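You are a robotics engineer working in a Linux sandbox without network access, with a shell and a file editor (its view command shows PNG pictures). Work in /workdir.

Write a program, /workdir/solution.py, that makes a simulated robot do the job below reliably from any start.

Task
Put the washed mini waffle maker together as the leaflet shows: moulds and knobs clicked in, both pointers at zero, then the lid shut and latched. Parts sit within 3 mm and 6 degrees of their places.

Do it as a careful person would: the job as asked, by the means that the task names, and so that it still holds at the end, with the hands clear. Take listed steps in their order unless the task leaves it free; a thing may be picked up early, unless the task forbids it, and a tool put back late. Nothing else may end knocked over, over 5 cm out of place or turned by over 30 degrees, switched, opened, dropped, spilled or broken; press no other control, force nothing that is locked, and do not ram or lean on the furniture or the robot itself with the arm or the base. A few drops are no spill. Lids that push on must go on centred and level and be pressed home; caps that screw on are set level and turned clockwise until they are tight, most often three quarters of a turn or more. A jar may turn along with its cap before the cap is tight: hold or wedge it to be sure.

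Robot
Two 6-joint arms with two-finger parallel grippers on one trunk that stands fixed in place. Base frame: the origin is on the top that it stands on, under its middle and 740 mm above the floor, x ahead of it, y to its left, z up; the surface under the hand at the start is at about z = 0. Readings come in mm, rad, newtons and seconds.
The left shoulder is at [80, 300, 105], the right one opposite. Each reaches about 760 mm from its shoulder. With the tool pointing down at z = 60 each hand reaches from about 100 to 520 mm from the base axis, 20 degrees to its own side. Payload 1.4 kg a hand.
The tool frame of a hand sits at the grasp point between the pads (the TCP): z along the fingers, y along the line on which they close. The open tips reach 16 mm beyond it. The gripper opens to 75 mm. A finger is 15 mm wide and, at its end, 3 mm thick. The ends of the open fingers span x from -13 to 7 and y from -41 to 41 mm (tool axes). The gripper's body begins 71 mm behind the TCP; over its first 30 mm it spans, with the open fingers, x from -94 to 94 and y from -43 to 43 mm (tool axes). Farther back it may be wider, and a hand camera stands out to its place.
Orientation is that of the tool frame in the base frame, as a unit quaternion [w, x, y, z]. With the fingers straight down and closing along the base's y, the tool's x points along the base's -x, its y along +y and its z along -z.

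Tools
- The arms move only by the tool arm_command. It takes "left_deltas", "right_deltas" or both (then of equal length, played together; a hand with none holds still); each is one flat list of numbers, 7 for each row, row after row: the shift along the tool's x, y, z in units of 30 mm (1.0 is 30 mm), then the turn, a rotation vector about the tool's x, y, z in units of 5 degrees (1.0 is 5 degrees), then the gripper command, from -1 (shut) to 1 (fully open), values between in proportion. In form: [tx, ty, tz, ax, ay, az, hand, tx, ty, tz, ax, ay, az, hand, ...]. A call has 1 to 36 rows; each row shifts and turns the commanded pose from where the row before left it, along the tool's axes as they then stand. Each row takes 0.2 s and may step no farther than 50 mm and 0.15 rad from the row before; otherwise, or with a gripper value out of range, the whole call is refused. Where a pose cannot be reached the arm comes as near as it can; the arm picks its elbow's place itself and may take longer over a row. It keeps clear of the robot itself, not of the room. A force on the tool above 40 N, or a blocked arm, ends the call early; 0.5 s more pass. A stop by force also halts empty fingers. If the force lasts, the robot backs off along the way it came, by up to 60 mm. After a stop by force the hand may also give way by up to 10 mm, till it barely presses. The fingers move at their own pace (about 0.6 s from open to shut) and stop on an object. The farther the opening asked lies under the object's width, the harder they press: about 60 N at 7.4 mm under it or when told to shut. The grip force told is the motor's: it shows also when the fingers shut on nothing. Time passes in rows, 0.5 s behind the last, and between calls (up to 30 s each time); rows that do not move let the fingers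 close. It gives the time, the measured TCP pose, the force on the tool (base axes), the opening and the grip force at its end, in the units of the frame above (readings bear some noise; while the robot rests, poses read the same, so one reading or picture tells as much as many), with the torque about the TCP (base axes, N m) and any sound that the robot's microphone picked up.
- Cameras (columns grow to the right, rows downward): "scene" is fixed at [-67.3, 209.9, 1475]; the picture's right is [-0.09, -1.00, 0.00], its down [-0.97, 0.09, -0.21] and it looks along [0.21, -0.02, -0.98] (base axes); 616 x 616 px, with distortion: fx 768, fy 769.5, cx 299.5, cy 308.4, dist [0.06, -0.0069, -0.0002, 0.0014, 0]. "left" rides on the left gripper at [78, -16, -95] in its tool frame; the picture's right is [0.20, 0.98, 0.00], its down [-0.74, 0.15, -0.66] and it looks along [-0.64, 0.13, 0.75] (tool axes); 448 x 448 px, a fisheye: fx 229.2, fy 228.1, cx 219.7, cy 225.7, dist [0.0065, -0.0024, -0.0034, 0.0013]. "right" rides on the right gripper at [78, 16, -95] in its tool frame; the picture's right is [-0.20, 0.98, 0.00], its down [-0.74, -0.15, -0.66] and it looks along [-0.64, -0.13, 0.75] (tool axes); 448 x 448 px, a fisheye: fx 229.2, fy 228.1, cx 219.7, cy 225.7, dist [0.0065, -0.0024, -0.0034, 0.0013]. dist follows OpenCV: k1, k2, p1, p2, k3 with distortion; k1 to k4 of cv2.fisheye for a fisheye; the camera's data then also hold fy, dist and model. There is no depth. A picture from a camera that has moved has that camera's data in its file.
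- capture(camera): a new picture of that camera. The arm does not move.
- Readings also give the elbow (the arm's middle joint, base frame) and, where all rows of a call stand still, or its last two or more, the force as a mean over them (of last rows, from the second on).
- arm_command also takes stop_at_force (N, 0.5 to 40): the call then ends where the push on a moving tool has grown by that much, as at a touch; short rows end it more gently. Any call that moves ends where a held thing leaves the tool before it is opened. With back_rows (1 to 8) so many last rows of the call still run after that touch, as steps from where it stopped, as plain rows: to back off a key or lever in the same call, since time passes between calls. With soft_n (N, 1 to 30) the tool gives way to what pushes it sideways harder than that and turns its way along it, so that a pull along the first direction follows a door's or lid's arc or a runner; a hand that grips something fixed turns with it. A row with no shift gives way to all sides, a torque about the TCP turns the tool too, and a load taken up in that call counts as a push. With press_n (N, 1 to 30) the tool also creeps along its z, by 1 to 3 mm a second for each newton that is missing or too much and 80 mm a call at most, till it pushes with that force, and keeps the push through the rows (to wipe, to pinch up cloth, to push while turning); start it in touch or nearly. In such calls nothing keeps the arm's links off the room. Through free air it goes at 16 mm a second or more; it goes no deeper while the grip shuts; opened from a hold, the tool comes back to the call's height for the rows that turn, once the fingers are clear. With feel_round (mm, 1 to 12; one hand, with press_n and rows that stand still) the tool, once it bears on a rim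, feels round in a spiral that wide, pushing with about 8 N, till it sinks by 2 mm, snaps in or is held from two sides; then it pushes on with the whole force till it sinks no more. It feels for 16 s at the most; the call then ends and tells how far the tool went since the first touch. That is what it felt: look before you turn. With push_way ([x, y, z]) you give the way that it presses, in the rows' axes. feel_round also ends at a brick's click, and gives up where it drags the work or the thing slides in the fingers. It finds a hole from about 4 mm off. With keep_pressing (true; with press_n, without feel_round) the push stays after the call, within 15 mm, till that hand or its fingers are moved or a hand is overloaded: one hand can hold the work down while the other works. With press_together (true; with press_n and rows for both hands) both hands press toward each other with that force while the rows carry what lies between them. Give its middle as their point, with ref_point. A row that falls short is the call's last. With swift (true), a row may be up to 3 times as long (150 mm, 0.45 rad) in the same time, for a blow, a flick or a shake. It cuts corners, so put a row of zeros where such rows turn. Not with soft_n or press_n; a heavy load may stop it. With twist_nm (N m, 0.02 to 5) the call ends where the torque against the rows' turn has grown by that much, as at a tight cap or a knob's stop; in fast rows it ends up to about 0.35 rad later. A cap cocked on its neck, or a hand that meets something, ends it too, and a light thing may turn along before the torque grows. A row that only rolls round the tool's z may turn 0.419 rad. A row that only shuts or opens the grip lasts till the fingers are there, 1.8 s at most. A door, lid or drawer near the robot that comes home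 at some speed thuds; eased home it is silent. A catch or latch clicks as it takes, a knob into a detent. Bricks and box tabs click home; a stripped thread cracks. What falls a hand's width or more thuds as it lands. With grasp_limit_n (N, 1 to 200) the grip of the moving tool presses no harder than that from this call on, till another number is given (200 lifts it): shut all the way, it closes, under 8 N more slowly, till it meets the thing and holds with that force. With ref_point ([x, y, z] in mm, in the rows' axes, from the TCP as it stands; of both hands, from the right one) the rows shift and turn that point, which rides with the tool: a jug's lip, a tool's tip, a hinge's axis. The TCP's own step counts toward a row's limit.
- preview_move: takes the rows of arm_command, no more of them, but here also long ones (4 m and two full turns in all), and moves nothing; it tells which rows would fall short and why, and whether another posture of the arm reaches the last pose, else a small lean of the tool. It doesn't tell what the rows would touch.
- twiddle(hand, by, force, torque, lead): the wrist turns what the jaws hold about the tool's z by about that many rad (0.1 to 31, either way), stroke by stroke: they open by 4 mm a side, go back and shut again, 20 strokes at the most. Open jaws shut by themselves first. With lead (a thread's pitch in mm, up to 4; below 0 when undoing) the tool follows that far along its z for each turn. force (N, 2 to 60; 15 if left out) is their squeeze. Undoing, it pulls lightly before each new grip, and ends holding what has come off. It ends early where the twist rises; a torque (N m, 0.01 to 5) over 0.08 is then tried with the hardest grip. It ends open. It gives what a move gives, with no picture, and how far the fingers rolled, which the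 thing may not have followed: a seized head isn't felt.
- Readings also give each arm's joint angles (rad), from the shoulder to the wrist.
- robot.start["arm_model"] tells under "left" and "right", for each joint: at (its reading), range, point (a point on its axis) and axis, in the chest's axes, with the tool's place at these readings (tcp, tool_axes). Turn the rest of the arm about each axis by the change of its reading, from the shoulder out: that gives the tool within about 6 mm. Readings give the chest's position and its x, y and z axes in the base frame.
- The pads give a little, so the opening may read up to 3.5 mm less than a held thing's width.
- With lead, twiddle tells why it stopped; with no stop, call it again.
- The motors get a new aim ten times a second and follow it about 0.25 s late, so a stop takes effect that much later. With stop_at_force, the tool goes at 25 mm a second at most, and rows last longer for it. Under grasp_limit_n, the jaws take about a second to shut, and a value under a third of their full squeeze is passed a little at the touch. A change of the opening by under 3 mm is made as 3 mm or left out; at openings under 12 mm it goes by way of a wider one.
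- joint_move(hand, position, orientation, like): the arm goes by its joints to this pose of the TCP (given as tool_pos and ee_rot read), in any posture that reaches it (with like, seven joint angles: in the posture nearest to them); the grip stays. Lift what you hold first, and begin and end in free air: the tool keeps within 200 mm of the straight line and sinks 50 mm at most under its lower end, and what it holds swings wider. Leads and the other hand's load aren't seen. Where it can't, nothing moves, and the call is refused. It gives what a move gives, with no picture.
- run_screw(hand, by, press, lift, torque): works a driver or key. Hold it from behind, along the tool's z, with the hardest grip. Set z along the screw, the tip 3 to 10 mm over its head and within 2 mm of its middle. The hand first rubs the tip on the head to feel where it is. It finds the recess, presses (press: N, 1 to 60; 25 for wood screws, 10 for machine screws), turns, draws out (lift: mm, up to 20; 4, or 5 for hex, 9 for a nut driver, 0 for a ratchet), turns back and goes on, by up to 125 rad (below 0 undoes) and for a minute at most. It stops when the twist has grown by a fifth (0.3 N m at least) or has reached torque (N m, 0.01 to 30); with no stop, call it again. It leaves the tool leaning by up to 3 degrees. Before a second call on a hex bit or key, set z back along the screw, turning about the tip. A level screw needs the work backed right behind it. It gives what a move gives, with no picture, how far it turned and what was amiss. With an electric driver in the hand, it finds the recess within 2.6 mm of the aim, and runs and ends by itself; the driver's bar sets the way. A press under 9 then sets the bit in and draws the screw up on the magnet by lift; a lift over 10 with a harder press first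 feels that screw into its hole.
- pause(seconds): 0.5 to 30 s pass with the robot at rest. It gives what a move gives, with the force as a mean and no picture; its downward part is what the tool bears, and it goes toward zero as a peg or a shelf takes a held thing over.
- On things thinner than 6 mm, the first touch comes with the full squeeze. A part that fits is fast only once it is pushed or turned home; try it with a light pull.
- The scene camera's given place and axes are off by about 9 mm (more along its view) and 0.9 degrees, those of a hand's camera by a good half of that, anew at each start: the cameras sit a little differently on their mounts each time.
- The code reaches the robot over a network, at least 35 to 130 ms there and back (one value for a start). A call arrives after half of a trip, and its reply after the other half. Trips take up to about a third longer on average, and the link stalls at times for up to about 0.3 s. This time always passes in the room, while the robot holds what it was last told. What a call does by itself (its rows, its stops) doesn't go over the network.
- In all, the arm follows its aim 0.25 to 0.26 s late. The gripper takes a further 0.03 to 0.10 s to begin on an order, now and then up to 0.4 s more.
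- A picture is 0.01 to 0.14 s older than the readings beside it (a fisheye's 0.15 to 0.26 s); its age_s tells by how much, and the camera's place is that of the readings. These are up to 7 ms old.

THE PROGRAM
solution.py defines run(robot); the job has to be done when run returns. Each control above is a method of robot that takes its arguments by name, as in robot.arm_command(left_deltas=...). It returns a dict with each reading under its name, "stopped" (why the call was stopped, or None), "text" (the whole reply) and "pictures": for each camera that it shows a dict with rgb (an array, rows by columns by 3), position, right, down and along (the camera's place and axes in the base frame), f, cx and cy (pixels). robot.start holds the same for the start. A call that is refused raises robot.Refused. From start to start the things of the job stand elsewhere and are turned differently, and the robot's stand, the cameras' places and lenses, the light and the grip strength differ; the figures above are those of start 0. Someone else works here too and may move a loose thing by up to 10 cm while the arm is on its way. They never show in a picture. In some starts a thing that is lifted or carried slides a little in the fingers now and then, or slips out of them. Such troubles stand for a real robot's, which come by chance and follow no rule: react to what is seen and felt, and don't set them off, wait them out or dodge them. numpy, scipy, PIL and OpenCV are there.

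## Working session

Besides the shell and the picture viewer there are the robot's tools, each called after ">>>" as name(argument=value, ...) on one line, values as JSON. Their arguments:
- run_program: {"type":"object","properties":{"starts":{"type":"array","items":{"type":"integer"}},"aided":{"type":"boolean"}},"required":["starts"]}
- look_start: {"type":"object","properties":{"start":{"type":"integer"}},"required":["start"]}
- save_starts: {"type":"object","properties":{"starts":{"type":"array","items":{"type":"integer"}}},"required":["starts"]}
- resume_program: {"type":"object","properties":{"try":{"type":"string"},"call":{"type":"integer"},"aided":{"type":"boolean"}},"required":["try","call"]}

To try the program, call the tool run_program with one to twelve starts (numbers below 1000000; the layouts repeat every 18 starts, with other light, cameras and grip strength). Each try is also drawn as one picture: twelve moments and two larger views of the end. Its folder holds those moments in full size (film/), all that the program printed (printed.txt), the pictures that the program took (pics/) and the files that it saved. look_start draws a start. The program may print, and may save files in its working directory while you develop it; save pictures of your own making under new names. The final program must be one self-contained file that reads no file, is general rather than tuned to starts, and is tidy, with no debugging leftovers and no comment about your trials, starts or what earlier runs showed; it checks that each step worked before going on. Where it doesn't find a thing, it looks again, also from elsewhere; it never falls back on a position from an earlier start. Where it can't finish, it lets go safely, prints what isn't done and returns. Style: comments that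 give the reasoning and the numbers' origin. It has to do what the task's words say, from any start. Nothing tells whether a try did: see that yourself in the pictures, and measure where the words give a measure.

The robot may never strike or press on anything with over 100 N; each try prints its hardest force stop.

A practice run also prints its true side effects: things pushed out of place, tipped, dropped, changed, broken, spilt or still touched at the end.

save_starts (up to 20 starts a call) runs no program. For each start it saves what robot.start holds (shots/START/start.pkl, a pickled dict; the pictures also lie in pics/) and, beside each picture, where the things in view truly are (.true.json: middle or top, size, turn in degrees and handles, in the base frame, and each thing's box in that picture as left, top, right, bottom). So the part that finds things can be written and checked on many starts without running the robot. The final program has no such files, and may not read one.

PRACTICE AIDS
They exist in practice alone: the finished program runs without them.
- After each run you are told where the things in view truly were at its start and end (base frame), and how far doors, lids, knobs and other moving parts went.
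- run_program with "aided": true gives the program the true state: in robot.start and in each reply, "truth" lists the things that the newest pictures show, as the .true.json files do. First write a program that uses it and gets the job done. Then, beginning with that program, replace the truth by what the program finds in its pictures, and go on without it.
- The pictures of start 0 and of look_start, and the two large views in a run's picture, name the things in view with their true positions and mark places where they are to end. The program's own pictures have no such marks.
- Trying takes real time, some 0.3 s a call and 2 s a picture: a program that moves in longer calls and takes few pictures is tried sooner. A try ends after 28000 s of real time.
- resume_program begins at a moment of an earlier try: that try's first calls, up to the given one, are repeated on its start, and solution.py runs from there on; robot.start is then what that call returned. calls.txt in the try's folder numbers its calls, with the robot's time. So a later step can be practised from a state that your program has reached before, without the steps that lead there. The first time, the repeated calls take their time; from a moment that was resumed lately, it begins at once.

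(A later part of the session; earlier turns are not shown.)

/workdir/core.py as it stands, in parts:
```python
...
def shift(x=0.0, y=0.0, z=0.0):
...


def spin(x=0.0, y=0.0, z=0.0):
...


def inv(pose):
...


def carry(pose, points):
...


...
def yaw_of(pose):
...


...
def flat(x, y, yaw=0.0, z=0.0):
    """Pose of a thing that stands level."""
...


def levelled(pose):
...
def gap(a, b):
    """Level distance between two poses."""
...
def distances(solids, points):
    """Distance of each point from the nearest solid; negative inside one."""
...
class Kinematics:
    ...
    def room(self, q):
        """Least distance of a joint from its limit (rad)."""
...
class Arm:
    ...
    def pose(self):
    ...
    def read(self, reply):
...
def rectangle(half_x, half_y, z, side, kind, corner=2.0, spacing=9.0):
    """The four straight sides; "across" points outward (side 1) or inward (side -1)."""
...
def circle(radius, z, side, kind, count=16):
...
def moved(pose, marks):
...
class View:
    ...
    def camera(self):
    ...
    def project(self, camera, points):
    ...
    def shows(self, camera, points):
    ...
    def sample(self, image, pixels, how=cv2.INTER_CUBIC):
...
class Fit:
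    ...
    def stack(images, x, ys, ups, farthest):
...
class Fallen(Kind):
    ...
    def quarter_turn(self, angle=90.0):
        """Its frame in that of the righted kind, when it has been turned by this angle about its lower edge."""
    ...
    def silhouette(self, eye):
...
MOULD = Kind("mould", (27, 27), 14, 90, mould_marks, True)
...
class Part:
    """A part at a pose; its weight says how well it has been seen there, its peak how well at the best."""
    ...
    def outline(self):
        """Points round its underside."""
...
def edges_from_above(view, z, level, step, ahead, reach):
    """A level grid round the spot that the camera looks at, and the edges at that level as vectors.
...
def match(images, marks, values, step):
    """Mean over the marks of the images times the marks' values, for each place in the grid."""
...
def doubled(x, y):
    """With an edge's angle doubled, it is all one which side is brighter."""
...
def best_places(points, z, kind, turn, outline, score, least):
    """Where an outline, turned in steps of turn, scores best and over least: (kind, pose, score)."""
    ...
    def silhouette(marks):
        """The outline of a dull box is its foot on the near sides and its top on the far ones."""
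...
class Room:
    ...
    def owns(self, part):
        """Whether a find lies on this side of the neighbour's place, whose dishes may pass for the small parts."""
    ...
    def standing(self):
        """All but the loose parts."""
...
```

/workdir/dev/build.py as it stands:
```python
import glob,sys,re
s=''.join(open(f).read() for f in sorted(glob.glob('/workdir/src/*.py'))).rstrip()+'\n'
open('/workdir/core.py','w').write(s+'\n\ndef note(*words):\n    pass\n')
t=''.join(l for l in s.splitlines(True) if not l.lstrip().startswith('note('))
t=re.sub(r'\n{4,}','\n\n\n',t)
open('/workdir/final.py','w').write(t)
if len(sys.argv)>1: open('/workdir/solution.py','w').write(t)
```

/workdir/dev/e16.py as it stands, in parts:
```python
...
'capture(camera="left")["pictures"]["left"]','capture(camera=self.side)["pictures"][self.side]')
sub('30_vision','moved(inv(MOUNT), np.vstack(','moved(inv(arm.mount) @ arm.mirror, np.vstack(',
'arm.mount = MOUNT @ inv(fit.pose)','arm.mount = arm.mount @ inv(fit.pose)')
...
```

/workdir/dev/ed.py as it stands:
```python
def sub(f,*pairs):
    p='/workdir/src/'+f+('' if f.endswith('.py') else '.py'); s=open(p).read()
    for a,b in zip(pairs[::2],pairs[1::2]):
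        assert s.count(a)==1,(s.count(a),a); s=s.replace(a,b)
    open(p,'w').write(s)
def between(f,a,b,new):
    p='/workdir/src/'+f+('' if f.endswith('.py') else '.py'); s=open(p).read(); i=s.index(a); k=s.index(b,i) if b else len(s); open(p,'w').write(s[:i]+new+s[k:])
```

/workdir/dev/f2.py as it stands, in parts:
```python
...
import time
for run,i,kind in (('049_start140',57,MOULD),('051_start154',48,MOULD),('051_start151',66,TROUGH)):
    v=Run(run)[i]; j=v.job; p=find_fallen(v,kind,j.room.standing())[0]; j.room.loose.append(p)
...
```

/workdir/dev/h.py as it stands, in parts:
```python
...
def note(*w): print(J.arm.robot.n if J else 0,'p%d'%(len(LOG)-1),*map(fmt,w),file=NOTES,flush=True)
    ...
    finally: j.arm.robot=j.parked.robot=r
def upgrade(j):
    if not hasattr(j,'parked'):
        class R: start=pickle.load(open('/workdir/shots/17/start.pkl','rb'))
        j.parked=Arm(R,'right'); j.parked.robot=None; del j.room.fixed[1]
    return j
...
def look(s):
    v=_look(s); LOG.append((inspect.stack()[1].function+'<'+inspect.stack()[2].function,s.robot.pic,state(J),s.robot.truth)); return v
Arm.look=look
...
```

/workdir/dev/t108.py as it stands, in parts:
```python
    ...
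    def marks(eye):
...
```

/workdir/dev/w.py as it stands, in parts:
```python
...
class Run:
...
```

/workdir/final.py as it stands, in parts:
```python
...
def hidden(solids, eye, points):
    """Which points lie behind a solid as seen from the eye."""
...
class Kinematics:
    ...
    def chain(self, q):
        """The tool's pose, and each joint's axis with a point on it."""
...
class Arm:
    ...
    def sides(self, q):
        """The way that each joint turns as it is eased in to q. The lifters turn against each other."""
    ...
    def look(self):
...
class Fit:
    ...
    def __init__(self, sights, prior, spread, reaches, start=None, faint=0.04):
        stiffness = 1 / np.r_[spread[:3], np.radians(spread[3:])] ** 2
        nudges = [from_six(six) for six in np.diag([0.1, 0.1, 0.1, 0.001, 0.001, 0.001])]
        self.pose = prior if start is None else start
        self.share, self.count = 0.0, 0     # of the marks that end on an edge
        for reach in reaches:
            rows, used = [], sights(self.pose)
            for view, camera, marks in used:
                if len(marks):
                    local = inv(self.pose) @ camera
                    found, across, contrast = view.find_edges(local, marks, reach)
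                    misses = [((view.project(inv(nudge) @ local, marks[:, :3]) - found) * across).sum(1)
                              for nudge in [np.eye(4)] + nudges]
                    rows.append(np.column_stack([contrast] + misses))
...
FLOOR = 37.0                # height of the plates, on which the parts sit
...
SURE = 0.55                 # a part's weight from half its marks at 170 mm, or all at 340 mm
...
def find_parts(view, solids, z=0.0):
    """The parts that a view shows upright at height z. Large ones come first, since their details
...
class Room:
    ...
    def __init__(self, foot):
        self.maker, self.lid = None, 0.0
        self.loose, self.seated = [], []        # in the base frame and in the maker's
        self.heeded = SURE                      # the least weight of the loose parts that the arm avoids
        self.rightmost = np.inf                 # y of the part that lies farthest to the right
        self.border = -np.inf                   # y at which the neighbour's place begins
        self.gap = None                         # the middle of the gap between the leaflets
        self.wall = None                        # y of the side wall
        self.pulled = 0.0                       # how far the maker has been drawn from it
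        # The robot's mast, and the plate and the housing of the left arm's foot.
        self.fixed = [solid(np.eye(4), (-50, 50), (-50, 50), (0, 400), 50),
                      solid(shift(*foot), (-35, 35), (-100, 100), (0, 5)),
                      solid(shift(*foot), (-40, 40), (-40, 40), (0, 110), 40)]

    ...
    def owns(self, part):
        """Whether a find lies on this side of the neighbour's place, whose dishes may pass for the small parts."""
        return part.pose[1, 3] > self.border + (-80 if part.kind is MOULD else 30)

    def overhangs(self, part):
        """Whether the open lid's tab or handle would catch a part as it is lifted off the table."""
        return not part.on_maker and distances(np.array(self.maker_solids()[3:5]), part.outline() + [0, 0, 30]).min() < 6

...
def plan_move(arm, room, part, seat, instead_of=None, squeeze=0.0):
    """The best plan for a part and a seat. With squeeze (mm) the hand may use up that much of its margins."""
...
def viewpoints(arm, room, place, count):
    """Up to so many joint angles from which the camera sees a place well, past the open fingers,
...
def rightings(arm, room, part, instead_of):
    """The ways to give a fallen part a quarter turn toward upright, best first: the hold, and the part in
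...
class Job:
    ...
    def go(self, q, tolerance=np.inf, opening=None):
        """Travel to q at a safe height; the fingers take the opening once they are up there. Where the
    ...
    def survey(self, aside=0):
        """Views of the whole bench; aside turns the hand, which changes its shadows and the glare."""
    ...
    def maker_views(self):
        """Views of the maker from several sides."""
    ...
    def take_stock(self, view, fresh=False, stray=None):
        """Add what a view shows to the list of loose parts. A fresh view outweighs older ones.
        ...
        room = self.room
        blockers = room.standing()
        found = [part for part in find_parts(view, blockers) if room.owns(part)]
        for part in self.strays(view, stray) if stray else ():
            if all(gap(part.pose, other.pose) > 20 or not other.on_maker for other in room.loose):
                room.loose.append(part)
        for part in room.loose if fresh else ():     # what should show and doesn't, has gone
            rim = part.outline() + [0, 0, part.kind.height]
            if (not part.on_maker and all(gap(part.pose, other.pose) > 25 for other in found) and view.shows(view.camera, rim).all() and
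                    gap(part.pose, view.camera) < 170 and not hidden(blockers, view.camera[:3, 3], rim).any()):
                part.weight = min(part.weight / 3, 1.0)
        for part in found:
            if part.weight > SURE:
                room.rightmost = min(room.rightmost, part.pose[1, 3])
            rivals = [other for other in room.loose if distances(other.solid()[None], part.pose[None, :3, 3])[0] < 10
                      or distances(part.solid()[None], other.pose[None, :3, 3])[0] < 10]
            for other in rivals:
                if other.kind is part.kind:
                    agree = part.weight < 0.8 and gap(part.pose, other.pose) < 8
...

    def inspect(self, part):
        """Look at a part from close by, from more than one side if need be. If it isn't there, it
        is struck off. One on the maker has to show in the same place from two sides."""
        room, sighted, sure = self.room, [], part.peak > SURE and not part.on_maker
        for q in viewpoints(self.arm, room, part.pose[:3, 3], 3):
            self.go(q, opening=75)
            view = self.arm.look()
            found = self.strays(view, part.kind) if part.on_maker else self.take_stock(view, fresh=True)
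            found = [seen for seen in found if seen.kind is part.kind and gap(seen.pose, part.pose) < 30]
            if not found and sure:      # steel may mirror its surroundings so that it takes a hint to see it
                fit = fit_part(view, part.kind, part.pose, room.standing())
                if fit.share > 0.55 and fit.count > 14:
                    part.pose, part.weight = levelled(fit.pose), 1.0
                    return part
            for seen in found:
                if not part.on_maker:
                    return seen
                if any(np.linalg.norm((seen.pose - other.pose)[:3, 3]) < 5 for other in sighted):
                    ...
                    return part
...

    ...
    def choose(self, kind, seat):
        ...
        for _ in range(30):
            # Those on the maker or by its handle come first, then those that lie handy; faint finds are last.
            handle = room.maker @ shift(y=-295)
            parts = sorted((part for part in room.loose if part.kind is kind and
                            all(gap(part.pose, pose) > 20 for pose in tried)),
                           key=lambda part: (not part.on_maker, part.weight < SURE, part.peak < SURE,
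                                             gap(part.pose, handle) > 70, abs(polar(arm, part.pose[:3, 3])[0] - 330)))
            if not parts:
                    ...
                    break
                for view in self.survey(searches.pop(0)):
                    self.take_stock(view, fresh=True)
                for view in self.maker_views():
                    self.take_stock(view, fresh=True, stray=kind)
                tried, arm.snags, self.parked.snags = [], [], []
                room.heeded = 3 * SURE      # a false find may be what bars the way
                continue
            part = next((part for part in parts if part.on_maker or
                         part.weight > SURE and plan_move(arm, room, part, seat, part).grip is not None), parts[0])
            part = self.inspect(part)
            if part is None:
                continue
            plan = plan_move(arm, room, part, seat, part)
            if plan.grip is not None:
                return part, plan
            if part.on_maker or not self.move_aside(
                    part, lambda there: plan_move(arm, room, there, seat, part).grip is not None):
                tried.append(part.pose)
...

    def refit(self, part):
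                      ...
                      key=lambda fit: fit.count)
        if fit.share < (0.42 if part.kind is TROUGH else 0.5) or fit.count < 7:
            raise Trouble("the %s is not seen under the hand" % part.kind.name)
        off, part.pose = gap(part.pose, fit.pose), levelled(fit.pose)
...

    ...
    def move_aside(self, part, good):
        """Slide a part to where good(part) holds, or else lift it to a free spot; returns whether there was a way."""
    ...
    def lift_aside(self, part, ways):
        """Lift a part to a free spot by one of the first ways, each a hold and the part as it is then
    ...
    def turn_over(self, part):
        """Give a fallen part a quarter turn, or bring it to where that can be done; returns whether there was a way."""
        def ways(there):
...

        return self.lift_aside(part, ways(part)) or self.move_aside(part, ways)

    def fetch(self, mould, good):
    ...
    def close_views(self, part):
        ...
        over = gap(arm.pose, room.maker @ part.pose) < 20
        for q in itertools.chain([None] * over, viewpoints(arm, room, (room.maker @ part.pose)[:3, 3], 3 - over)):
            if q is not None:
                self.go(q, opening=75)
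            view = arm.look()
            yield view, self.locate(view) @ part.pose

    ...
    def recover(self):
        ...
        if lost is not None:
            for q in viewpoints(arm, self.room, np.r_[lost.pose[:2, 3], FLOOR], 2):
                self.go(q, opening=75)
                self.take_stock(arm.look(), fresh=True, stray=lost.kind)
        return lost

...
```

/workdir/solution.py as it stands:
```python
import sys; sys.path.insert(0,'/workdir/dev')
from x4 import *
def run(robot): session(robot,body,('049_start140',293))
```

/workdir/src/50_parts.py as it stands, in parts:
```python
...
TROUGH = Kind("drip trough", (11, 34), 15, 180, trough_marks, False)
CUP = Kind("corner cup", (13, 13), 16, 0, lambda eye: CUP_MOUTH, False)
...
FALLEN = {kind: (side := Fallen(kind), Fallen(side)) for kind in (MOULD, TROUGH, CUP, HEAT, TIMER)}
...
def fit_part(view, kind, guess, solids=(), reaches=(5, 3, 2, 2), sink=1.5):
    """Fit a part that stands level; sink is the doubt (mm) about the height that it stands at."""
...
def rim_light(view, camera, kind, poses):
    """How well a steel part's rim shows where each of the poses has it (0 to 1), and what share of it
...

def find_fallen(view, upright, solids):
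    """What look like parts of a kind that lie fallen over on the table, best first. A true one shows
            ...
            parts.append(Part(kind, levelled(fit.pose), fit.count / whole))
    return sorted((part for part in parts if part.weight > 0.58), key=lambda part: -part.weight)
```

View /workdir/v/a.png

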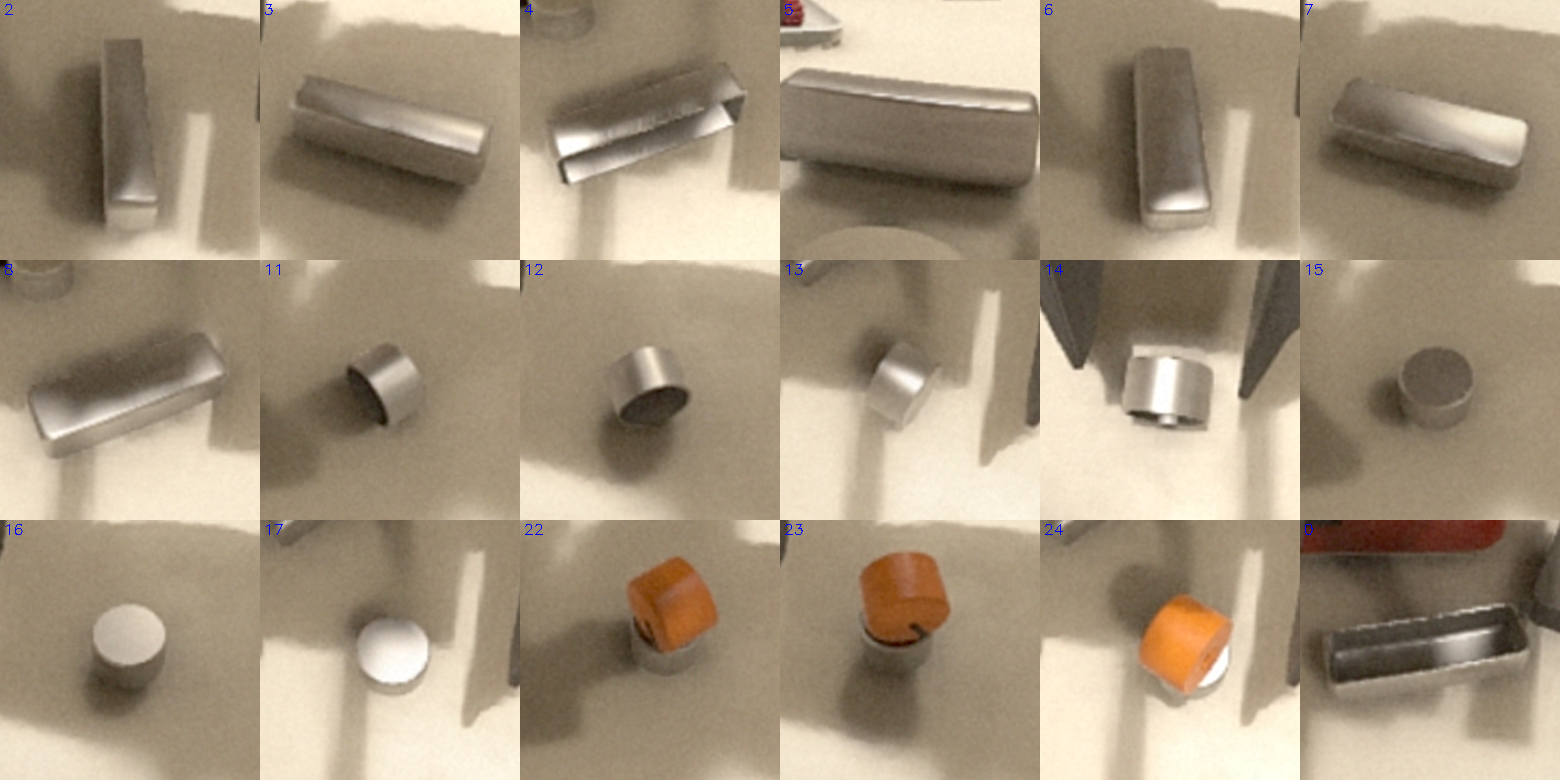

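```bash
cd /workdir/dev; sed -i 's/def find_fallen(view, upright, solids):/def find_fallen(view, upright, solids, least=0.58):/; s/if part.weight > 0.58), key/if part.weight > least), key/' ../src/50_parts.py; python build.py; cat > f4.py <<'E'
from w import *
R=Run('052_start140')
C=[(i,TROUGH,0,flat(252,66,55)) for i in (2,3,4)]+[(i,TROUGH,1,flat(253,66,55)) for i in (6,7,8)]+[(i,CUP,0,flat(184,22,-111)) for i in (11,12,13)]+[(i,CUP,1,flat(183,20,0)) for i in (15,16,17)]+[(0,TROUGH,2,flat(271.4,243.8,10)),(9,CUP,2,flat(335.7,147.7,0))]
for i,k,n,P in C:
    v=R[i]; S=v.job.room.standing(); F=find_fallen(v,k,S,0.2)
    near=[f for f in F if gap(f.pose,P)<25]; far=[f for f in F if gap(f.pose,P)>25 and v.job.room.owns(f) and all(gap(f.pose,o.pose)>35 for o in v.job.room.loose)]
    d=[fit_part(v,kk,P,S,(6,4,3,2,2),3) for kk in (*FALLEN[k],k)]
    nud=np.array([flat(x,y,t) for x in (0,-1,1) for y in (0,-1,1) for t in (0,-2.5,2.5)])
    print(i,k.name,n,'|',*['%s %.0f %.0f %.0f w%.2f;'%(f.kind.name[-4:],*f.pose[:2,3],yaw_of(f.pose),f.weight) for f in near[:3]],'| far',*['%.0f,%.0f:%.2f'%(*f.pose[:2,3],f.weight) for f in far[:2]],'| direct',*['%.2f'%f.share for f in d],'rim %.2f'%rim_light(v,inv(levelled(d[2].pose))@v.camera,k,nud)[0].max())
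E
python f4.py
```

```text
2 drip trough 0 | side 253 68 55 w0.82; down 249 67 55 w0.48; side 258 83 55 w0.48; | far 364,-107:0.38 328,-38:0.38 | direct 0.82 0.44 0.56 rim 0.40
3 drip trough 0 | side 251 65 55 w0.70; down 255 64 51 w0.54; side 261 78 55 w0.44; | far 238,-100:0.56 236,-113:0.56 | direct 0.70 0.46 0.43 rim 0.17
4 drip trough 0 | side 259 69 55 w0.38; down 259 71 56 w0.36; | far 409,-64:0.54 417,-70:0.40 | direct 0.74 0.44 0.45 rim 0.31
6 drip trough 1 | down 254 65 56 w0.94; | far 376,-76:0.40 417,-38:0.38 | direct 0.40 0.94 0.79 rim 0.53
7 drip trough 1 | side 251 66 55 w0.74; down 262 77 45 w0.38; side 258 87 59 w0.28; | far 240,-98:0.62 239,-108:0.60 | direct 0.74 0.64 0.37 rim 0.32
8 drip trough 1 | down 256 70 65 w0.48; side 254 67 65 w0.34; down 246 52 65 w0.30; | far 407,-64:0.46 417,-69:0.44 | direct 0.36 0.74 0.80 rim 0.37
11 corner cup 0 | side 187 39 66 w0.45; down 189 19 -0 w0.45; down 188 39 -0 w0.41; | far 344,-169:0.55 299,-76:0.50 | direct 0.73 0.45 0.38 rim 0.23
12 corner cup 0 | down 197 37 0 w0.27; | far 254,-73:0.64 348,-74:0.55 | direct 0.55 0.41 0.33 rim 0.19
13 corner cup 0 | down 190 32 0 w0.41; side 190 45 78 w0.23; | far 298,-173:0.50 110,20:0.41 | direct 0.86 0.41 0.38 rim 0.17
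15 corner cup 1 | down 183 18 0 w0.64; | far 351,-178:0.55 298,-76:0.50 | direct 0.45 0.68 0.96 rim 0.56
16 corner cup 1 | down 182 19 0 w0.55; down 200 34 0 w0.27; | far 253,-72:0.68 253,-121:0.59 | direct 0.41 0.59 0.25 rim 0.16
17 corner cup 1 | down 182 21 0 w0.64; side 181 22 41 w0.45; side 195 31 45 w0.27; | far 110,19:0.55 108,19:0.41 | direct 0.50 0.55 0.33 rim 0.21
0 drip trough 2 | down 269 246 9 w0.62; side 266 247 -1 w0.40; | far 365,196:0.32 286,450:0.30 | direct 0.38 0.52 0.67 rim 0.72
9 corner cup 2 | down 336 148 -0 w0.64; | far 303,-60:0.64 352,-73:0.55 | direct 0.64 0.64 1.00 rim 0.63
```

```bash
cd /workdir/dev; cat > f5.py <<'E'
from w import *
import glob
nud=np.array([flat(x,y,t) for x in (0,-1,1) for y in (0,-1,1) for t in (0,-2.5,2.5)])
out={TROUGH:[],CUP:[]}
for run in sorted(glob.glob('/workdir/runs/051_*')):
    R=Run(run.split('/')[-1])
    for i in range(len(R)):
        if R.L[i][0].startswith('inspect'):
            v=R[i]; S=v.job.room.standing()
            for p in v.job.room.loose:
                if p.kind in out and p.peak>1 and gap(p.pose,v.arm.pose)<70 and not p.on_maker and v.shows(v.camera,p.outline()).all():
                    d=[fit_part(v,kk,p.pose,S,(6,4,3,2,2),3) for kk in (*FALLEN[p.kind],p.kind)]
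                    out[p.kind].append([f.share for f in d]+[rim_light(v,inv(levelled(d[2].pose))@v.camera,p.kind,nud)[0].max()])
for k,a in out.items():
    a=np.array(a); print(k.name,len(a)); print(np.percentile(a,[0,5,25,50,75,95,100],axis=0))
    for n,m in (('share',a[:,2]),('mix',(a[:,2]+a[:,3])/2)): print(n,np.percentile(m-a[:,:2].max(1),[0,5,25,50,75]))
E
python f5.py
```

```text
drip trough 30
[[0.12 0.1  0.05 0.06]
 [0.27 0.23 0.34 0.21]
 [0.48 0.48 0.65 0.44]
 [0.59 0.61 0.77 0.53]
 [0.66 0.66 0.88 0.63]
 [0.76 0.78 0.96 0.72]
 [0.8  0.8  1.   0.75]]
share [-0.2  -0.16 -0.01  0.13  0.2 ]
mix [-0.22 -0.17 -0.05 -0.    0.05]
corner cup 84
[[0.05 0.14 0.   0.08]
 [0.27 0.36 0.7  0.35]
 [0.36 0.5  0.83 0.5 ]
 [0.45 0.61 0.95 0.61]
 [0.51 0.68 1.   0.71]
 [0.63 0.82 1.   0.81]
 [0.73 0.86 1.   0.91]]
share [-0.14  0.02  0.17  0.28  0.39]
mix [-0.18 -0.09  0.01  0.13  0.26]
```

```bash
cd /workdir/dev; cat > f6.py <<'E'
from w import *
import glob
def rough(v,kind,pose):
    x,y=kind.half*[0.7,0.7] if kind.round else kind.half-[3.5,7]
    g=np.stack(np.meshgrid(np.linspace(-x,x,9),np.linspace(-y,y,9),[kind.height],indexing='ij'),-1)[:,:,0]
    L=np.log(v.sample(cv2.GaussianBlur(v.gray,(0,0),0.7),v.project(v.camera,carry(pose,g)),cv2.INTER_LINEAR)+10)
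    a=np.linspace(-1,1,9); res=L-np.polyval(np.polyfit(a,L,1)[:,None,:],a[:,None])
    eye=carry(inv(pose),v.camera[:3,3])-[0,0,kind.height]
    return np.sqrt((res**2).mean()),L.std(0).mean(),L.std(),eye[2]/np.linalg.norm(eye)
if __name__=='__main__':
  out={TROUGH:[],CUP:[]}
  for run in sorted(glob.glob('/workdir/runs/051_*')):
    R=Run(run.split('/')[-1])
    for i in range(len(R)):
        if R.L[i][0].startswith('inspect'):
            v=R[i]; S=v.job.room.standing()
            for p in v.job.room.loose:
                if p.kind in out and p.peak>1 and gap(p.pose,v.arm.pose)<70 and not p.on_maker and v.shows(v.camera,p.outline()).all():
                    f=fit_part(v,p.kind,p.pose,S,(6,4,3,2,2),3)
                    if f.share>0.45: out[p.kind].append(rough(v,p.kind,f.pose))
  np.set_printoptions(precision=3)
  for k,a in out.items():
    a=np.array(a); print(k.name,len(a)); print(np.percentile(a,[0,5,25,50,75],axis=0))
  R=Run('052_start140')
  C=[(i,TROUGH,0,flat(252,66,55)) for i in (2,3,4,5)]+[(i,TROUGH,1,flat(253,66,55)) for i in (6,7,8)]+[(i,CUP,0,flat(184,22,-111)) for i in (11,12,13,14)]+[(i,CUP,1,flat(183,20,0)) for i in (15,16,17)]
  for i,k,n,P in C:
    v=R[i]; kk=FALLEN[k][n]; f=fit_part(v,kk,P,v.job.room.standing(),(6,4,3,2,2),3)
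    print(i,kk.name,*([np.array(rough(v,k,f.pose))] if n else [np.array(rough(v,k,f.pose@spin(z=t)@inv(kk.quarter_turn()))) for t in (0,180)]))
E
python f6.py
```

```text
drip trough 28
[[0.103 0.165 0.222 0.821]
 [0.118 0.182 0.253 0.827]
 [0.159 0.226 0.302 0.841]
 [0.206 0.278 0.372 0.939]
 [0.243 0.308 0.509 0.956]]
corner cup 81
[[0.089 0.129 0.158 0.682]
 [0.149 0.159 0.207 0.729]
 [0.225 0.226 0.297 0.832]
 [0.304 0.35  0.452 0.888]
 [0.387 0.412 0.529 0.953]]
2 drip trough on its side [0.028 0.059 0.128 0.007] [ 0.039  0.052  0.205 -0.095]
3 drip trough on its side [0.022 0.09  0.114 0.475] [ 0.072  0.109  0.28  -0.539]
4 drip trough on its side [ 0.08   0.164  0.309 -0.497] [0.089 0.334 0.46  0.429]
5 drip trough on its side [0.042 0.072 0.099 0.903] [ 0.167  0.235  0.248 -0.922]
6 drip trough upside down [0.063 0.128 0.232 0.846]
7 drip trough upside down [0.07  0.219 0.427 0.843]
8 drip trough upside down [0.156 0.369 0.418 0.86 ]
11 corner cup on its side [ 0.111  0.209  0.294 -0.365] [0.183 0.173 0.211 0.282]
12 corner cup on its side [ 0.033  0.106  0.344 -0.537] [0.158 0.185 0.228 0.467]
13 corner cup on its side [0.022 0.057 0.098 0.134] [ 0.061  0.138  0.224 -0.224]
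14 corner cup on its side [ 0.067  0.101  0.305 -0.229] [0.177 0.196 0.451 0.125]
15 corner cup upside down [0.07  0.072 0.087 0.838]
16 corner cup upside down [0.127 0.154 0.205 0.843]
17 corner cup upside down [0.108 0.383 0.434 0.942]
```

```bash
cd /workdir/dev; cat > f7.py <<'E'
from w import *
import time
def cands(view,kind,solids,n=12):
    """silhouette templates by tiles"""
    step=1.5; cam=view.camera; eye=cam[:3,3]
    levels=np.array([0,kind.height/2,kind.height])
    F=[edges_from_above(view,0,l,step,0.6,1.65) for l in levels]; points=F[0][0]; D=[doubled(*f[1]) for f in F]
    return None
def ff(view,upright,solids,mode):
    cam=view.camera; light=cv2.GaussianBlur(np.log(view.gray+10),(0,0),0.9); gy,gx=np.gradient(light)
    field=np.moveaxis(doubled(*(np.array([gx,gy])*view.free/(np.hypot(gx,gy)+0.02))),0,-1).astype(np.float32)
    h=cam[2,3]; mid=cam[:2,3]+0.6*h*cam[:2,2]/np.linalg.norm(cam[:2,2])
    offs=np.array([(x,y,0) for x in np.arange(-24,25,2.) for y in np.arange(-24,25,2.)])
    found=[]
    for dx,dy in itertools.product(np.arange(-200,201,50),repeat=2):
        c=mid+[dx,dy]
        if np.hypot(dx,dy)>210: continue
        ok=distances(solids,offs+[*c,5])>2
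        if not ok.any(): continue
        for kind in FALLEN[upright]:
            best=(0,)
            for yaw in range(0,max(kind.period,1),15 if upright.round else 6):
                P=flat(*c,yaw); m=moved(P,kind.marks(carry(inv(P),cam[:3,3])))
                a,b=(view.project(cam,m[:,:3]+s*m[:,3:6]) for s in (0,.1)); t=(b-a)/np.linalg.norm(b-a,axis=1,keepdims=True)
                w=-doubled(*t.T).T
                s=(view.sample(field,view.project(cam,m[None,:,:3]+offs[:,None]),cv2.INTER_LINEAR)*w).sum(2).mean(1)*ok
                if s.max()>best[0]: best=(s.max(),kind,shift(*offs[s.argmax()])@P)
            if best[0]>0: found.append(best)
    out=[]
    for s,kind,pose in sorted(found,key=lambda f:-f[0])[:8]:
        fit=fit_part(view,kind,pose,solids,(4,3,2,2),3); p=Part(kind,levelled(fit.pose),fit.count/len(kind.marks(carry(inv(fit.pose),cam[:3,3])))); p.s=s; out.append(p)
    return sorted(out,key=lambda p:-p.weight-p.s)
R=Run('052_start140')
C=[(R,i,TROUGH,0,flat(252,66,55)) for i in (2,3,4)]+[(R,i,TROUGH,1,flat(253,66,55)) for i in (6,7,8)]+[(R,i,CUP,0,flat(184,22,-111)) for i in (11,12,13)]+[(R,i,CUP,1,flat(183,20,0)) for i in (15,16,17)]
C+=[(Run('051_start151'),i,TROUGH,0,flat(252,238,31)) for i in (60,66)]+[(Run('051_start154'),i,MOULD,0,flat(541,-85,155)) for i in (48,49)]
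for R,i,k,n,P in C:
    v=R[i]; S=v.job.room.standing(); t=time.time(); F=ff(v,k,S,0)
    near=[f for f in F if gap(f.pose,P)<25]; far=[f for f in F if gap(f.pose,P)>25 and f.pose[1,3]>-50 and all(gap(f.pose,o.pose)>35 for o in v.job.room.loose)]
    print(i,k.name,n,'%.1fs |'%(time.time()-t),*['%s %.0f %.0f %.0f s%.2f w%.2f;'%(f.kind.name[-4:],*f.pose[:2,3],yaw_of(f.pose),f.s,f.weight) for f in near[:2]],'| far',*['%.0f,%.0f: %.2f %.2f'%(*f.pose[:2,3],f.s,f.weight) for f in far[:2]])
E
python f7.py
```

```text
2 drip trough 0 14.4s | side 253 68 55 s0.56 w0.82; down 253 63 55 s0.49 w0.48; | far 224,45: 0.41 0.36 224,45: 0.38 0.38
3 drip trough 0 15.1s | down 266 78 56 s0.51 w0.36; side 265 81 56 s0.45 w0.38; | far
4 drip trough 0 14.1s | down 258 73 49 s0.45 w0.48; side 255 72 47 s0.40 w0.50; | far
6 drip trough 1 15.8s | down 254 65 56 s0.46 w0.94; | far 224,45: 0.40 0.42 434,192: 0.44 0.38
7 drip trough 1 14.1s | down 259 73 56 s0.47 w0.50; side 258 81 56 s0.46 w0.44; | far
8 drip trough 1 13.4s | down 254 67 55 s0.40 w0.74; side 258 69 56 s0.42 w0.56; | far 410,184: 0.41 0.14
11 corner cup 0 1.9s | | far
12 corner cup 0 1.9s | side 197 38 86 s0.48 w0.64; down 195 32 0 s0.52 w0.50; | far
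13 corner cup 0 1.9s | side 190 32 16 s0.45 w0.45; | far 111,20: 0.50 0.41 110,20: 0.49 0.41
15 corner cup 1 1.9s | down 183 18 0 s0.59 w0.64; side 180 21 137 s0.57 w0.41; | far
16 corner cup 1 1.9s | down 182 19 0 s0.47 w0.55; | far
17 corner cup 1 1.9s | down 182 21 0 s0.55 w0.64; down 182 21 0 s0.50 w0.64; | far 107,16: 0.53 0.45
60 drip trough 0 12.3s | | far 372,125: 0.44 0.48 491,123: 0.44 0.44
66 drip trough 0 9.5s | down 268 246 12 s0.43 w0.30; | far 264,265: 0.44 0.40 206,391: 0.51 0.16
48 mould 0 9.9s | side 542 -85 155 s0.85 w0.93; side 542 -85 154 s0.56 w0.93; | far
49 mould 0 8.7s | side 540 -88 155 s0.82 w0.96; side 540 -89 155 s0.57 w0.94; | far 712,70: 0.47 0.00 634,56: 0.36 0.00
```

```bash
cd /workdir/dev; python - <<'E'
from ed import *
between('50_parts','def find_fallen(',None,'''def find_fallen(view, upright, solids):
    """What look like parts of a kind that lie fallen over on the table. A true one shows from 0.55 of its
    silhouette. Steel is hardly darker than the table, so its foot's edge may be taken for its top's,
    and the fit also starts from 8 mm nearer and farther."""
    parts, step, eye = [], 1.5, view.camera[:3, 3]
    for kind in FALLEN[upright]:
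        outline = circle(kind.half[0], 0, 1, 0, 100) if kind.round else rectangle(*kind.half, 0, 1, 0, 4, step)
        level = kind.height * (0.7 if upright.round and not kind.round else 1)      # a lying cylinder has no top edge
        points, tops = edges_from_above(view, 0, level, step, 0.6, 1.65)
        tops = doubled(*tops)
        places = best_places(points, 0, kind, 6, outline,
                             lambda marks: match(tops, marks, doubled(*marks[:, 6:8].T), step), 0.25)
        places = [place for place in places if distances(solids, Part(kind, place[1]).outline() + [0, 0, 5]).min() > -6]
        for _, pose, _ in sorted(places, key=lambda place: -place[2])[:16]:
            toward = (eye - pose[:3, 3])[:2] / gap(view.camera, pose)
            parts.append(max((sight_whole(view, kind, shift(*off * toward) @ pose, solids) for off in (0, -8, 8)),
                             key=lambda part: part.weight))
    return [part for part in parts if part.weight > 0.55]


def sight_whole(view, kind, guess, solids):
    """A part fitted from a guess; its weight is the share of all its marks, hidden ones too, that were found."""
    fit = fit_part(view, kind, guess, solids, (6, 4, 3, 2, 2), 3)
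    return Part(kind, levelled(fit.pose), fit.count / len(kind.marks(carry(inv(fit.pose), view.camera[:3, 3]))))

''')
s=open('f7.py').read(); s=s[:s.index('def cands')]+s[s.index("R=Run('052"):]
s=s.replace('F=ff(v,k,S,0)','F=sorted(find_fallen(v,k,S),key=lambda p:-p.weight)').replace('s%.2f w','w').replace('f.s,','').replace('%.2f %.2f','%.2f')
open('f7.py','w').write(s)
E
python build.py; python f7.py
```

```text
2 drip trough 0 1.8s | side 253 68 54 w0.84; | far
3 drip trough 0 1.8s | side 251 65 55 w0.70; side 258 68 54 w0.62; | far
4 drip trough 0 1.7s | side 256 70 54 w0.72; | far
6 drip trough 1 1.7s | down 254 65 56 w0.94; | far
7 drip trough 1 1.8s | side 251 66 55 w0.74; | far
8 drip trough 1 1.9s | down 254 67 55 w0.74; side 252 62 56 w0.64; | far
11 corner cup 0 1.3s | | far
12 corner cup 0 1.3s | | far -40,94: 0.59
13 corner cup 0 1.3s | | far
15 corner cup 1 1.3s | down 183 18 0 w0.68; | far
16 corner cup 1 1.3s | | far
17 corner cup 1 1.4s | down 182 21 0 w0.64; | far 133,275: 0.59
60 drip trough 0 1.8s | | far
66 drip trough 0 1.8s | side 252 239 31 w0.72; | far
48 mould 0 1.7s | side 541 -85 155 w0.94; down 549 -89 63 w0.57; | far
49 mould 0 1.7s | | far
```

```bash
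cd /workdir; grep -h -B1 "LOST at" runs/0[45]*/notes.txt | grep -v "^--" | cut -c1-110 | head -80; ls -d runs/0[45]*/notes.txt | wc -l
```

```text
233 p47 TROUBLE the left arm was stopped: stopped in row 22 (left hand): the held thing left the tool; the com
236 p47 LOST at [274.9 253.4  82.3] [-169.1 -218.2   82.3]
139 p31 TROUBLE the left arm was stopped: stopped in row 6 (left hand): the held thing left the tool; the comm
142 p31 LOST at [170.5 128.   66.9] [-219.2 -361.2   66.9]
591 p93 TROUBLE the left arm was stopped: stopped in row 7 (left hand): the held thing left the tool; the comm
594 p93 LOST at [417.6 211.1  85.3] [  36.6 -176.2   85.3]
667 p108 TROUBLE the corner cup has slipped from the fingers
672 p108 LOST at [252.6  68.5  30.3] [-124.6 -322.9   30.3]
727 p117 TROUBLE the left arm was stopped: stopped in row 6 (left hand): the held thing left the tool; the com
732 p117 LOST at [468.4 329.7  57.3] [ 85.4 -57.7  57.3]
336 p55 TROUBLE the arm was stopped: stopped in row 8 (left hand): the held thing left the tool; the commanded
339 p55 LOST at [256.1 324.7  82. ] [-134.3 -165.    82. ]
516 p94 TROUBLE the hand has no free way to (481, 536, 95)
519 p94 LOST at [485.8 536.4  85.2] [84.8 55.5 85.2]
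380 p70 TROUBLE the arm was stopped: stopped in row 20 (left hand): the held thing left the tool; the commande
383 p70 LOST at [323.3 429.6  77. ] [-92.5 -61.2  77. ]
41 p16 TROUBLE the arm was stopped: stopped in row 14 (left hand): the held thing left the tool; the commanded
44 p16 LOST at [442.4 254.4  93.6] [  20.3 -214.1   93.6]
87 p24 TROUBLE the arm was stopped: stopped in row 6 (left hand): the held thing left the tool; the commanded 
92 p24 LOST at [430.  105.4  58.2] [   9.7 -364.8   58.2]
353 p59 TROUBLE the arm was stopped: stopped in row 7 (left hand): the held thing left the tool; the commanded
358 p59 LOST at [472.9  84.4  63. ] [  87.3 -389.7   63. ]
534 p104 TROUBLE the fingers closed to 4.5 mm on the maker, not to 26
539 p104 LOST at [473.5 413.1  42.2] [ 74.9 -60.8  42.2]
267 p47 TROUBLE the arm was stopped: stopped in row 6 (left hand): the held thing left the tool; the commanded
270 p47 LOST at [459.7  -4.7  75.1] [  12.  -422.2   75.1]
91 p24 TROUBLE the arm was stopped: stopped in row 7 (left hand): the held thing left the tool; the commanded 
94 p24 LOST at [135.5 -82.3  69.6] [-303.2 -446.8   69.6]
161 p36 TROUBLE the arm was stopped: stopped in row 6 (left hand): the held thing left the tool; the commanded
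167 p36 LOST at [404.  -90.2  49.6] [ -39.9 -497.6   49.6]
205 p44 TROUBLE the arm was stopped: stopped in row 16 (left hand): the held thing left the tool; the commande
208 p44 LOST at [451.5 102.6  78. ] [  38.3 -315.1   78. ]
310 p59 TROUBLE the drip trough has slipped from the fingers
316 p59 LOST at [254.2  68.4  31.7] [-162.1 -318.2   31.7]
68 p20 TROUBLE the arm was stopped: stopped in row 10 (left hand): the held thing left the tool; the commanded
71 p20 LOST at [276.1  81.2  88.6] [-207.2 -386.8   88.6]
85 p24 TROUBLE the arm was stopped: stopped in row 10 (left hand): the held thing left the tool; the commanded
88 p24 LOST at [299.6  96.8  86.9] [-180.7 -377.    86.9]
199 p44 TROUBLE the arm was stopped: stopped in row 8 (left hand): the held thing left the tool; the commanded
202 p44 LOST at [492.8 140.6  73. ] [  19.1 -377.1   73. ]
304 p52 TROUBLE the drip trough has slipped from the fingers
310 p52 LOST at [141.6   9.   30.6] [-275.5 -380.9   30.6]
55
```

```bash
cd /workdir/dev; cat > /tmp/e5.py <<'E'
import sys; sys.path.insert(0,'/workdir/dev')
from ed import *
between('50_parts','def find_fallen(',None,'''def find_fallen(view, upright, solids):
    """What look like parts of a kind that lie fallen over on the table. A true one shows over 0.55 of its
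    silhouette. Steel is hardly darker than the table, so its foot's edge may be taken for its top's,
    and the fit also starts from 8 mm nearer and farther."""
    parts, step, eye = [], 1.5, view.camera[:3, 3]
    for kind in FALLEN[upright]:
        outline = circle(kind.half[0], 0, 1, 0, 100) if kind.round else rectangle(*kind.half, 0, 1, 0, 4, step)
        level = kind.height * (0.7 if upright.round and not kind.round else 1)      # a lying cylinder has no top edge
        points, tops = edges_from_above(view, 0, level, step, 0.6, 1.65)
        tops = doubled(*tops)
        places = best_places(points, 0, kind, 6, outline,
                             lambda marks: match(tops, marks, doubled(*marks[:, 6:8].T), step), 0.25)
        places = [place for place in places if distances(solids, Part(kind, place[1]).outline() + [0, 0, 5]).min() > -6]
        for _, pose, _ in sorted(places, key=lambda place: -place[2])[:16]:
            toward = (eye - pose[:3, 3])[:2] / gap(view.camera, pose)
            fit = max((fit_part(view, kind, shift(*off * toward) @ pose, solids, (6, 4, 3, 2, 2), 3) for off in (0, -8, 8)),
                      key=lambda fit: fit.count)
            parts.append(Part(kind, levelled(fit.pose), fit.count / len(kind.marks(carry(inv(fit.pose), eye)))))
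    return [part for part in parts if part.weight > 0.55]


def as_it_lies(views, part, solids, others):
    """The part in the lie whose marks the views show best, or None. Upright and upside down it has one
    silhouette, so to be recognised as upright settles it, or for steel tips the scales. A part on its
    side is taken to face as expected: if it does not, it merely takes two more turns."""
    kind = part.kind.upright
    known = [seen for view in views for seen in find_parts(view, solids) if seen.kind is kind]
    guesses = known + [seen for view in views for seen in find_fallen(view, kind, solids)]
    best, most = None, 0.55
    for guess in guesses + [Part(lie, part.pose) for lie in (kind, *FALLEN[kind])]:
        if gap(guess.pose, part.pose) < 50 and all(gap(guess.pose, other.pose) > 20 for other in others):
            turn = 180 * (guess.kind.fallen and abs(yaw_of(inv(part.pose) @ guess.pose)) > 90)
            fits = [fit_part(view, guess.kind, guess.pose @ spin(z=turn), solids, (6, 4, 3, 2, 2), 3) for view in views]
            share = sum(fit.count for fit in fits) / max(sum(len(fit.marks) for fit in fits), 40)
            score = share + (guess in known) * (1 if kind.clicks else 0.08)
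            note("  lies", guess.kind.name, guess.pose[:2, 3], yaw_of(guess.pose), score)
            if score > most:
                best, most = Part(guess.kind, levelled(max(fits, key=lambda fit: fit.count).pose), 1.0), score
    return best

''')
sub('30_vision',"        self.share, self.count = 0.0, 0     # of the marks that end on an edge\n","        self.marks, self.share, self.count = (), 0.0, 0     # how many of the marks end on an edge\n")
sub('60_room',
"(-80 if part.kind is MOULD else 30)","(-80 if part.kind.upright is MOULD else 30)",
"""        self.heeded = SURE ""","""        self.tumbles = []                       # parts where they were dropped or turned over
        self.heeded = SURE """,
"""    def overhangs(self, part):
""","""    def doubtful(self, part):
        \"\"\"Whether a part on the table may not be upright. One that drops ends within 150 mm of the hand.\"\"\"
        return part.kind.fallen or not part.on_maker and any(
            other.kind.upright is part.kind and gap(other.pose, part.pose) < 150 for other in self.tumbles)

    def overhangs(self, part):
""")
sub('80_job',
"""            if (not part.on_maker and all(gap(part.pose, other.pose) > 25 for other in found) and view.shows(view.camera, rim).all() and
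                    gap(part.pose, view.camera) < 170 and not hidden(blockers, view.camera[:3, 3], rim).any()):
""","""            if (not (part.on_maker or part.kind.fallen) and all(gap(part.pose, other.pose) > 25 for other in found) and
                    view.shows(view.camera, rim).all() and gap(part.pose, view.camera) < 170 and
                    not hidden(blockers, view.camera[:3, 3], rim).any()):
""",
"""    def inspect(self, part):
        \"\"\"Look at a part from close by, from more than one side if need be. If it isn't there, it
        is struck off. One on the maker has to show in the same place from two sides.\"\"\"
        room, sighted, sure = self.room, [], part.peak > SURE and not part.on_maker
        for q in viewpoints(self.arm, room, part.pose[:3, 3], 3):
            self.go(q, opening=75)
            view = self.arm.look()
""","""    def seek_fallen(self, views, kind, count):
        \"\"\"Add up to so many faint finds that look most like fallen parts of a kind. Which way one
        faces does not show, so the way is assumed that the hand can deal with.\"\"\"
        room = self.room
        found = [part for view in views for part in find_fallen(view, kind, room.standing()) if room.owns(part)]
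        for part in sorted(found, key=lambda part: -sum(other.weight for other in found if gap(part.pose, other.pose) < 10)):
            if count and all(gap(part.pose, other.pose) > 25 for other in room.loose if other.weight > SURE or other.kind.fallen):
                note("FALLEN", part.kind.name, part.pose[:2, 3], yaw_of(part.pose), part.weight)
                room.loose.append(Part(part.kind, part.pose @ spin(z=0 if rightings(self.arm, room, part, part) else 180)))
                count -= 1

    def views_of(self, place, count):
        \"\"\"Close views of a place, each from another side.\"\"\"
        for q in viewpoints(self.arm, self.room, place, count):
            self.go(q, opening=75)
            yield self.arm.look()

    def examine(self, part):
        \"\"\"See from three sides how a part lies that may have tumbled; returns it so, or None.\"\"\"
        room, views = self.room, list(self.views_of(part.pose[:3, 3], 3))
        others = [other for other in room.loose if other is not part]
        seen = as_it_lies(views, part, room.standing(), [other for other in others if other.weight > SURE])
        room.loose = others + [seen] * (seen is not None)
        return seen

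    def inspect(self, part):
        \"\"\"Look at a part from close by, from more than one side if need be. If it isn't there, it
        is struck off. One on the maker has to show in the same place from two sides.\"\"\"
        room, sighted, sure = self.room, [], part.peak > SURE and not part.on_maker
        if room.doubtful(part):
            return self.examine(part)
        for view in self.views_of(part.pose[:3, 3], 3):
""",
"""            # Those on the maker or by its handle come first, then those that lie handy; faint finds are last.
            handle = room.maker @ shift(y=-295)
            parts = sorted((part for part in room.loose if part.kind is kind and
                            all(gap(part.pose, pose) > 20 for pose in tried)),
                           key=lambda part: (not part.on_maker, part.weight < SURE, part.peak < SURE,
""","""            # Those on the maker, fallen over or by its handle come first, then the handy ones; faint finds are last.
            handle = room.maker @ shift(y=-295)
            parts = sorted((part for part in room.loose if part.kind.upright is kind and
                            all(gap(part.pose, pose) > 20 for pose in tried)),
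                           key=lambda part: (not part.on_maker, not part.kind.fallen, part.weight < SURE, part.peak < SURE,
""",
"""                for view in self.survey(searches.pop(0)):
                    self.take_stock(view, fresh=True)
                for view in self.maker_views():
                    self.take_stock(view, fresh=True, stray=kind)
""","""                views = self.survey(searches.pop(0))
                for view in views:
                    self.take_stock(view, fresh=True)
                for view in self.maker_views():
                    self.take_stock(view, fresh=True, stray=kind)
                    views.append(view)
                self.seek_fallen(views, kind, 2)
""",
"""            part = next((part for part in parts if part.on_maker or
""","""            part = next((part for part in parts if part.on_maker or part.kind.fallen or
""",
"""            if part is None:
                continue
            plan = plan_move(arm, room, part, seat, part)
""","""            if part is None:
                continue
            if part.kind.fallen:
                tried += [] if self.turn_over(part) else [part.pose]
                continue
            plan = plan_move(arm, room, part, seat, part)
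""",
"""        return self.lift_aside(part, ways(part)) or self.move_aside(part, ways)
""","""        if not self.lift_aside(part, ways(part)):
            return self.move_aside(part, ways)
        self.room.tumbles.append(self.room.loose[-1])
        return True
""",
"""            for q in viewpoints(arm, self.room, np.r_[lost.pose[:2, 3], FLOOR], 2):
                self.go(q, opening=75)
                self.take_stock(arm.look(), fresh=True, stray=lost.kind)
""","""            self.room.tumbles.append(lost)
            views = list(self.views_of(np.r_[lost.pose[:2, 3], FLOOR], 2))
            for view in views:
                self.take_stock(view, fresh=True, stray=lost.kind.upright)
            self.seek_fallen(views, lost.kind.upright, 1)
""",
"""        for q in itertools.chain([None] * over, viewpoints(arm, room, (room.maker @ part.pose)[:3, 3], 3 - over)):
            if q is not None:
                self.go(q, opening=75)
            view = arm.look()
""","""        first = [arm.look()] if over else []
        for view in itertools.chain(first, self.views_of((room.maker @ part.pose)[:3, 3], 3 - over)):
""",
"""        if fit.share < (0.42 if part.kind is TROUGH else 0.5) or fit.count < 7:
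            raise Trouble""","""        if fit.share < (0.42 if part.kind.upright is TROUGH else 0.5) or fit.count < 7:
            if part.kind.fallen:    # it has just been measured from three sides
                return 0.0
            raise Trouble""")
s=open('/workdir/dev/h.py').read()
s=s.replace("def upgrade(j):\n","def upgrade(j):\n    if not hasattr(j.room,'tumbles'): j.room.tumbles=[]\n").replace("LOG.append((inspect.stack()[1].function+'<'+inspect.stack()[2].function,","LOG.append(('<'.join([f.function for f in inspect.stack()[1:4] if f.function!='views_of'][:2]),")
open('/workdir/dev/h.py','w').write(s)
E
python /tmp/e5.py; python build.py; python lint.py ../final.py; cat > f8.py <<'E'
from w import *
R=Run('052_start140')
for ix,k,P in (((2,3,4),TROUGH,flat(252,70,55)),((6,7,8),TROUGH,flat(252,70,55)),((11,12,13),FALLEN[CUP][0],flat(182,26,-111)),((15,16,17),CUP,flat(182,26,0))):
    V=[R[i] for i in ix]; p=as_it_lies(V,Part(k,P),V[0].job.room.standing(),[]); print('=>',p and p.kind.name)
E
python f8.py
```

```text
undefined set() set() unused set() set() set()
  lies drip trough [259.49  64.99] 54.87 0.48
  lies drip trough on its side [252.59  68.06] 54.50 0.75
  lies drip trough on its side [257.79  68.04] 54.45 0.62
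  lies drip trough on its side [251.41  64.83] 55.31 0.63
  lies drip trough upside down [250.7   63.85] 54.34 0.45
  lies drip trough on its side [255.94  69.54] 54.34 0.73
  lies drip trough [252.  70.] 55.00 0.43
  lies drip trough on its side [252.  70.] 55.00 0.75
  lies drip trough upside down [252.  70.] 55.00 0.51
=> drip trough on its side
  lies drip trough upside down [254.03  65.09] 55.83 0.79
  lies drip trough on its side [251.29  65.66] 54.70 0.62
  lies drip trough on its side [251.59  61.68] 55.65 0.45
  lies drip trough on its side [250.16  62.92] 55.34 0.49
  lies drip trough upside down [253.63  67.33] 55.31 0.78
  lies drip trough [252.  70.] 55.00 0.65
  lies drip trough on its side [252.  70.] 55.00 0.62
  lies drip trough upside down [252.  70.] 55.00 0.66
=> drip trough upside down
  lies corner cup [182.  26.] -111.00 0.42
  lies corner cup on its side [182.  26.] -111.00 0.71
  lies corner cup upside down [182.  26.] -111.00 0.42
=> corner cup on its side
  lies corner cup upside down [182.88  18.29] 0.00 0.67
  lies corner cup upside down [181.82  20.98] 0.00 0.65
  lies corner cup [182.  26.] 0.00 0.32
  lies corner cup on its side [182.  26.] 0.00 0.48
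  lies corner cup upside down [182.  26.] 0.00 0.41
=> corner cup upside down
```

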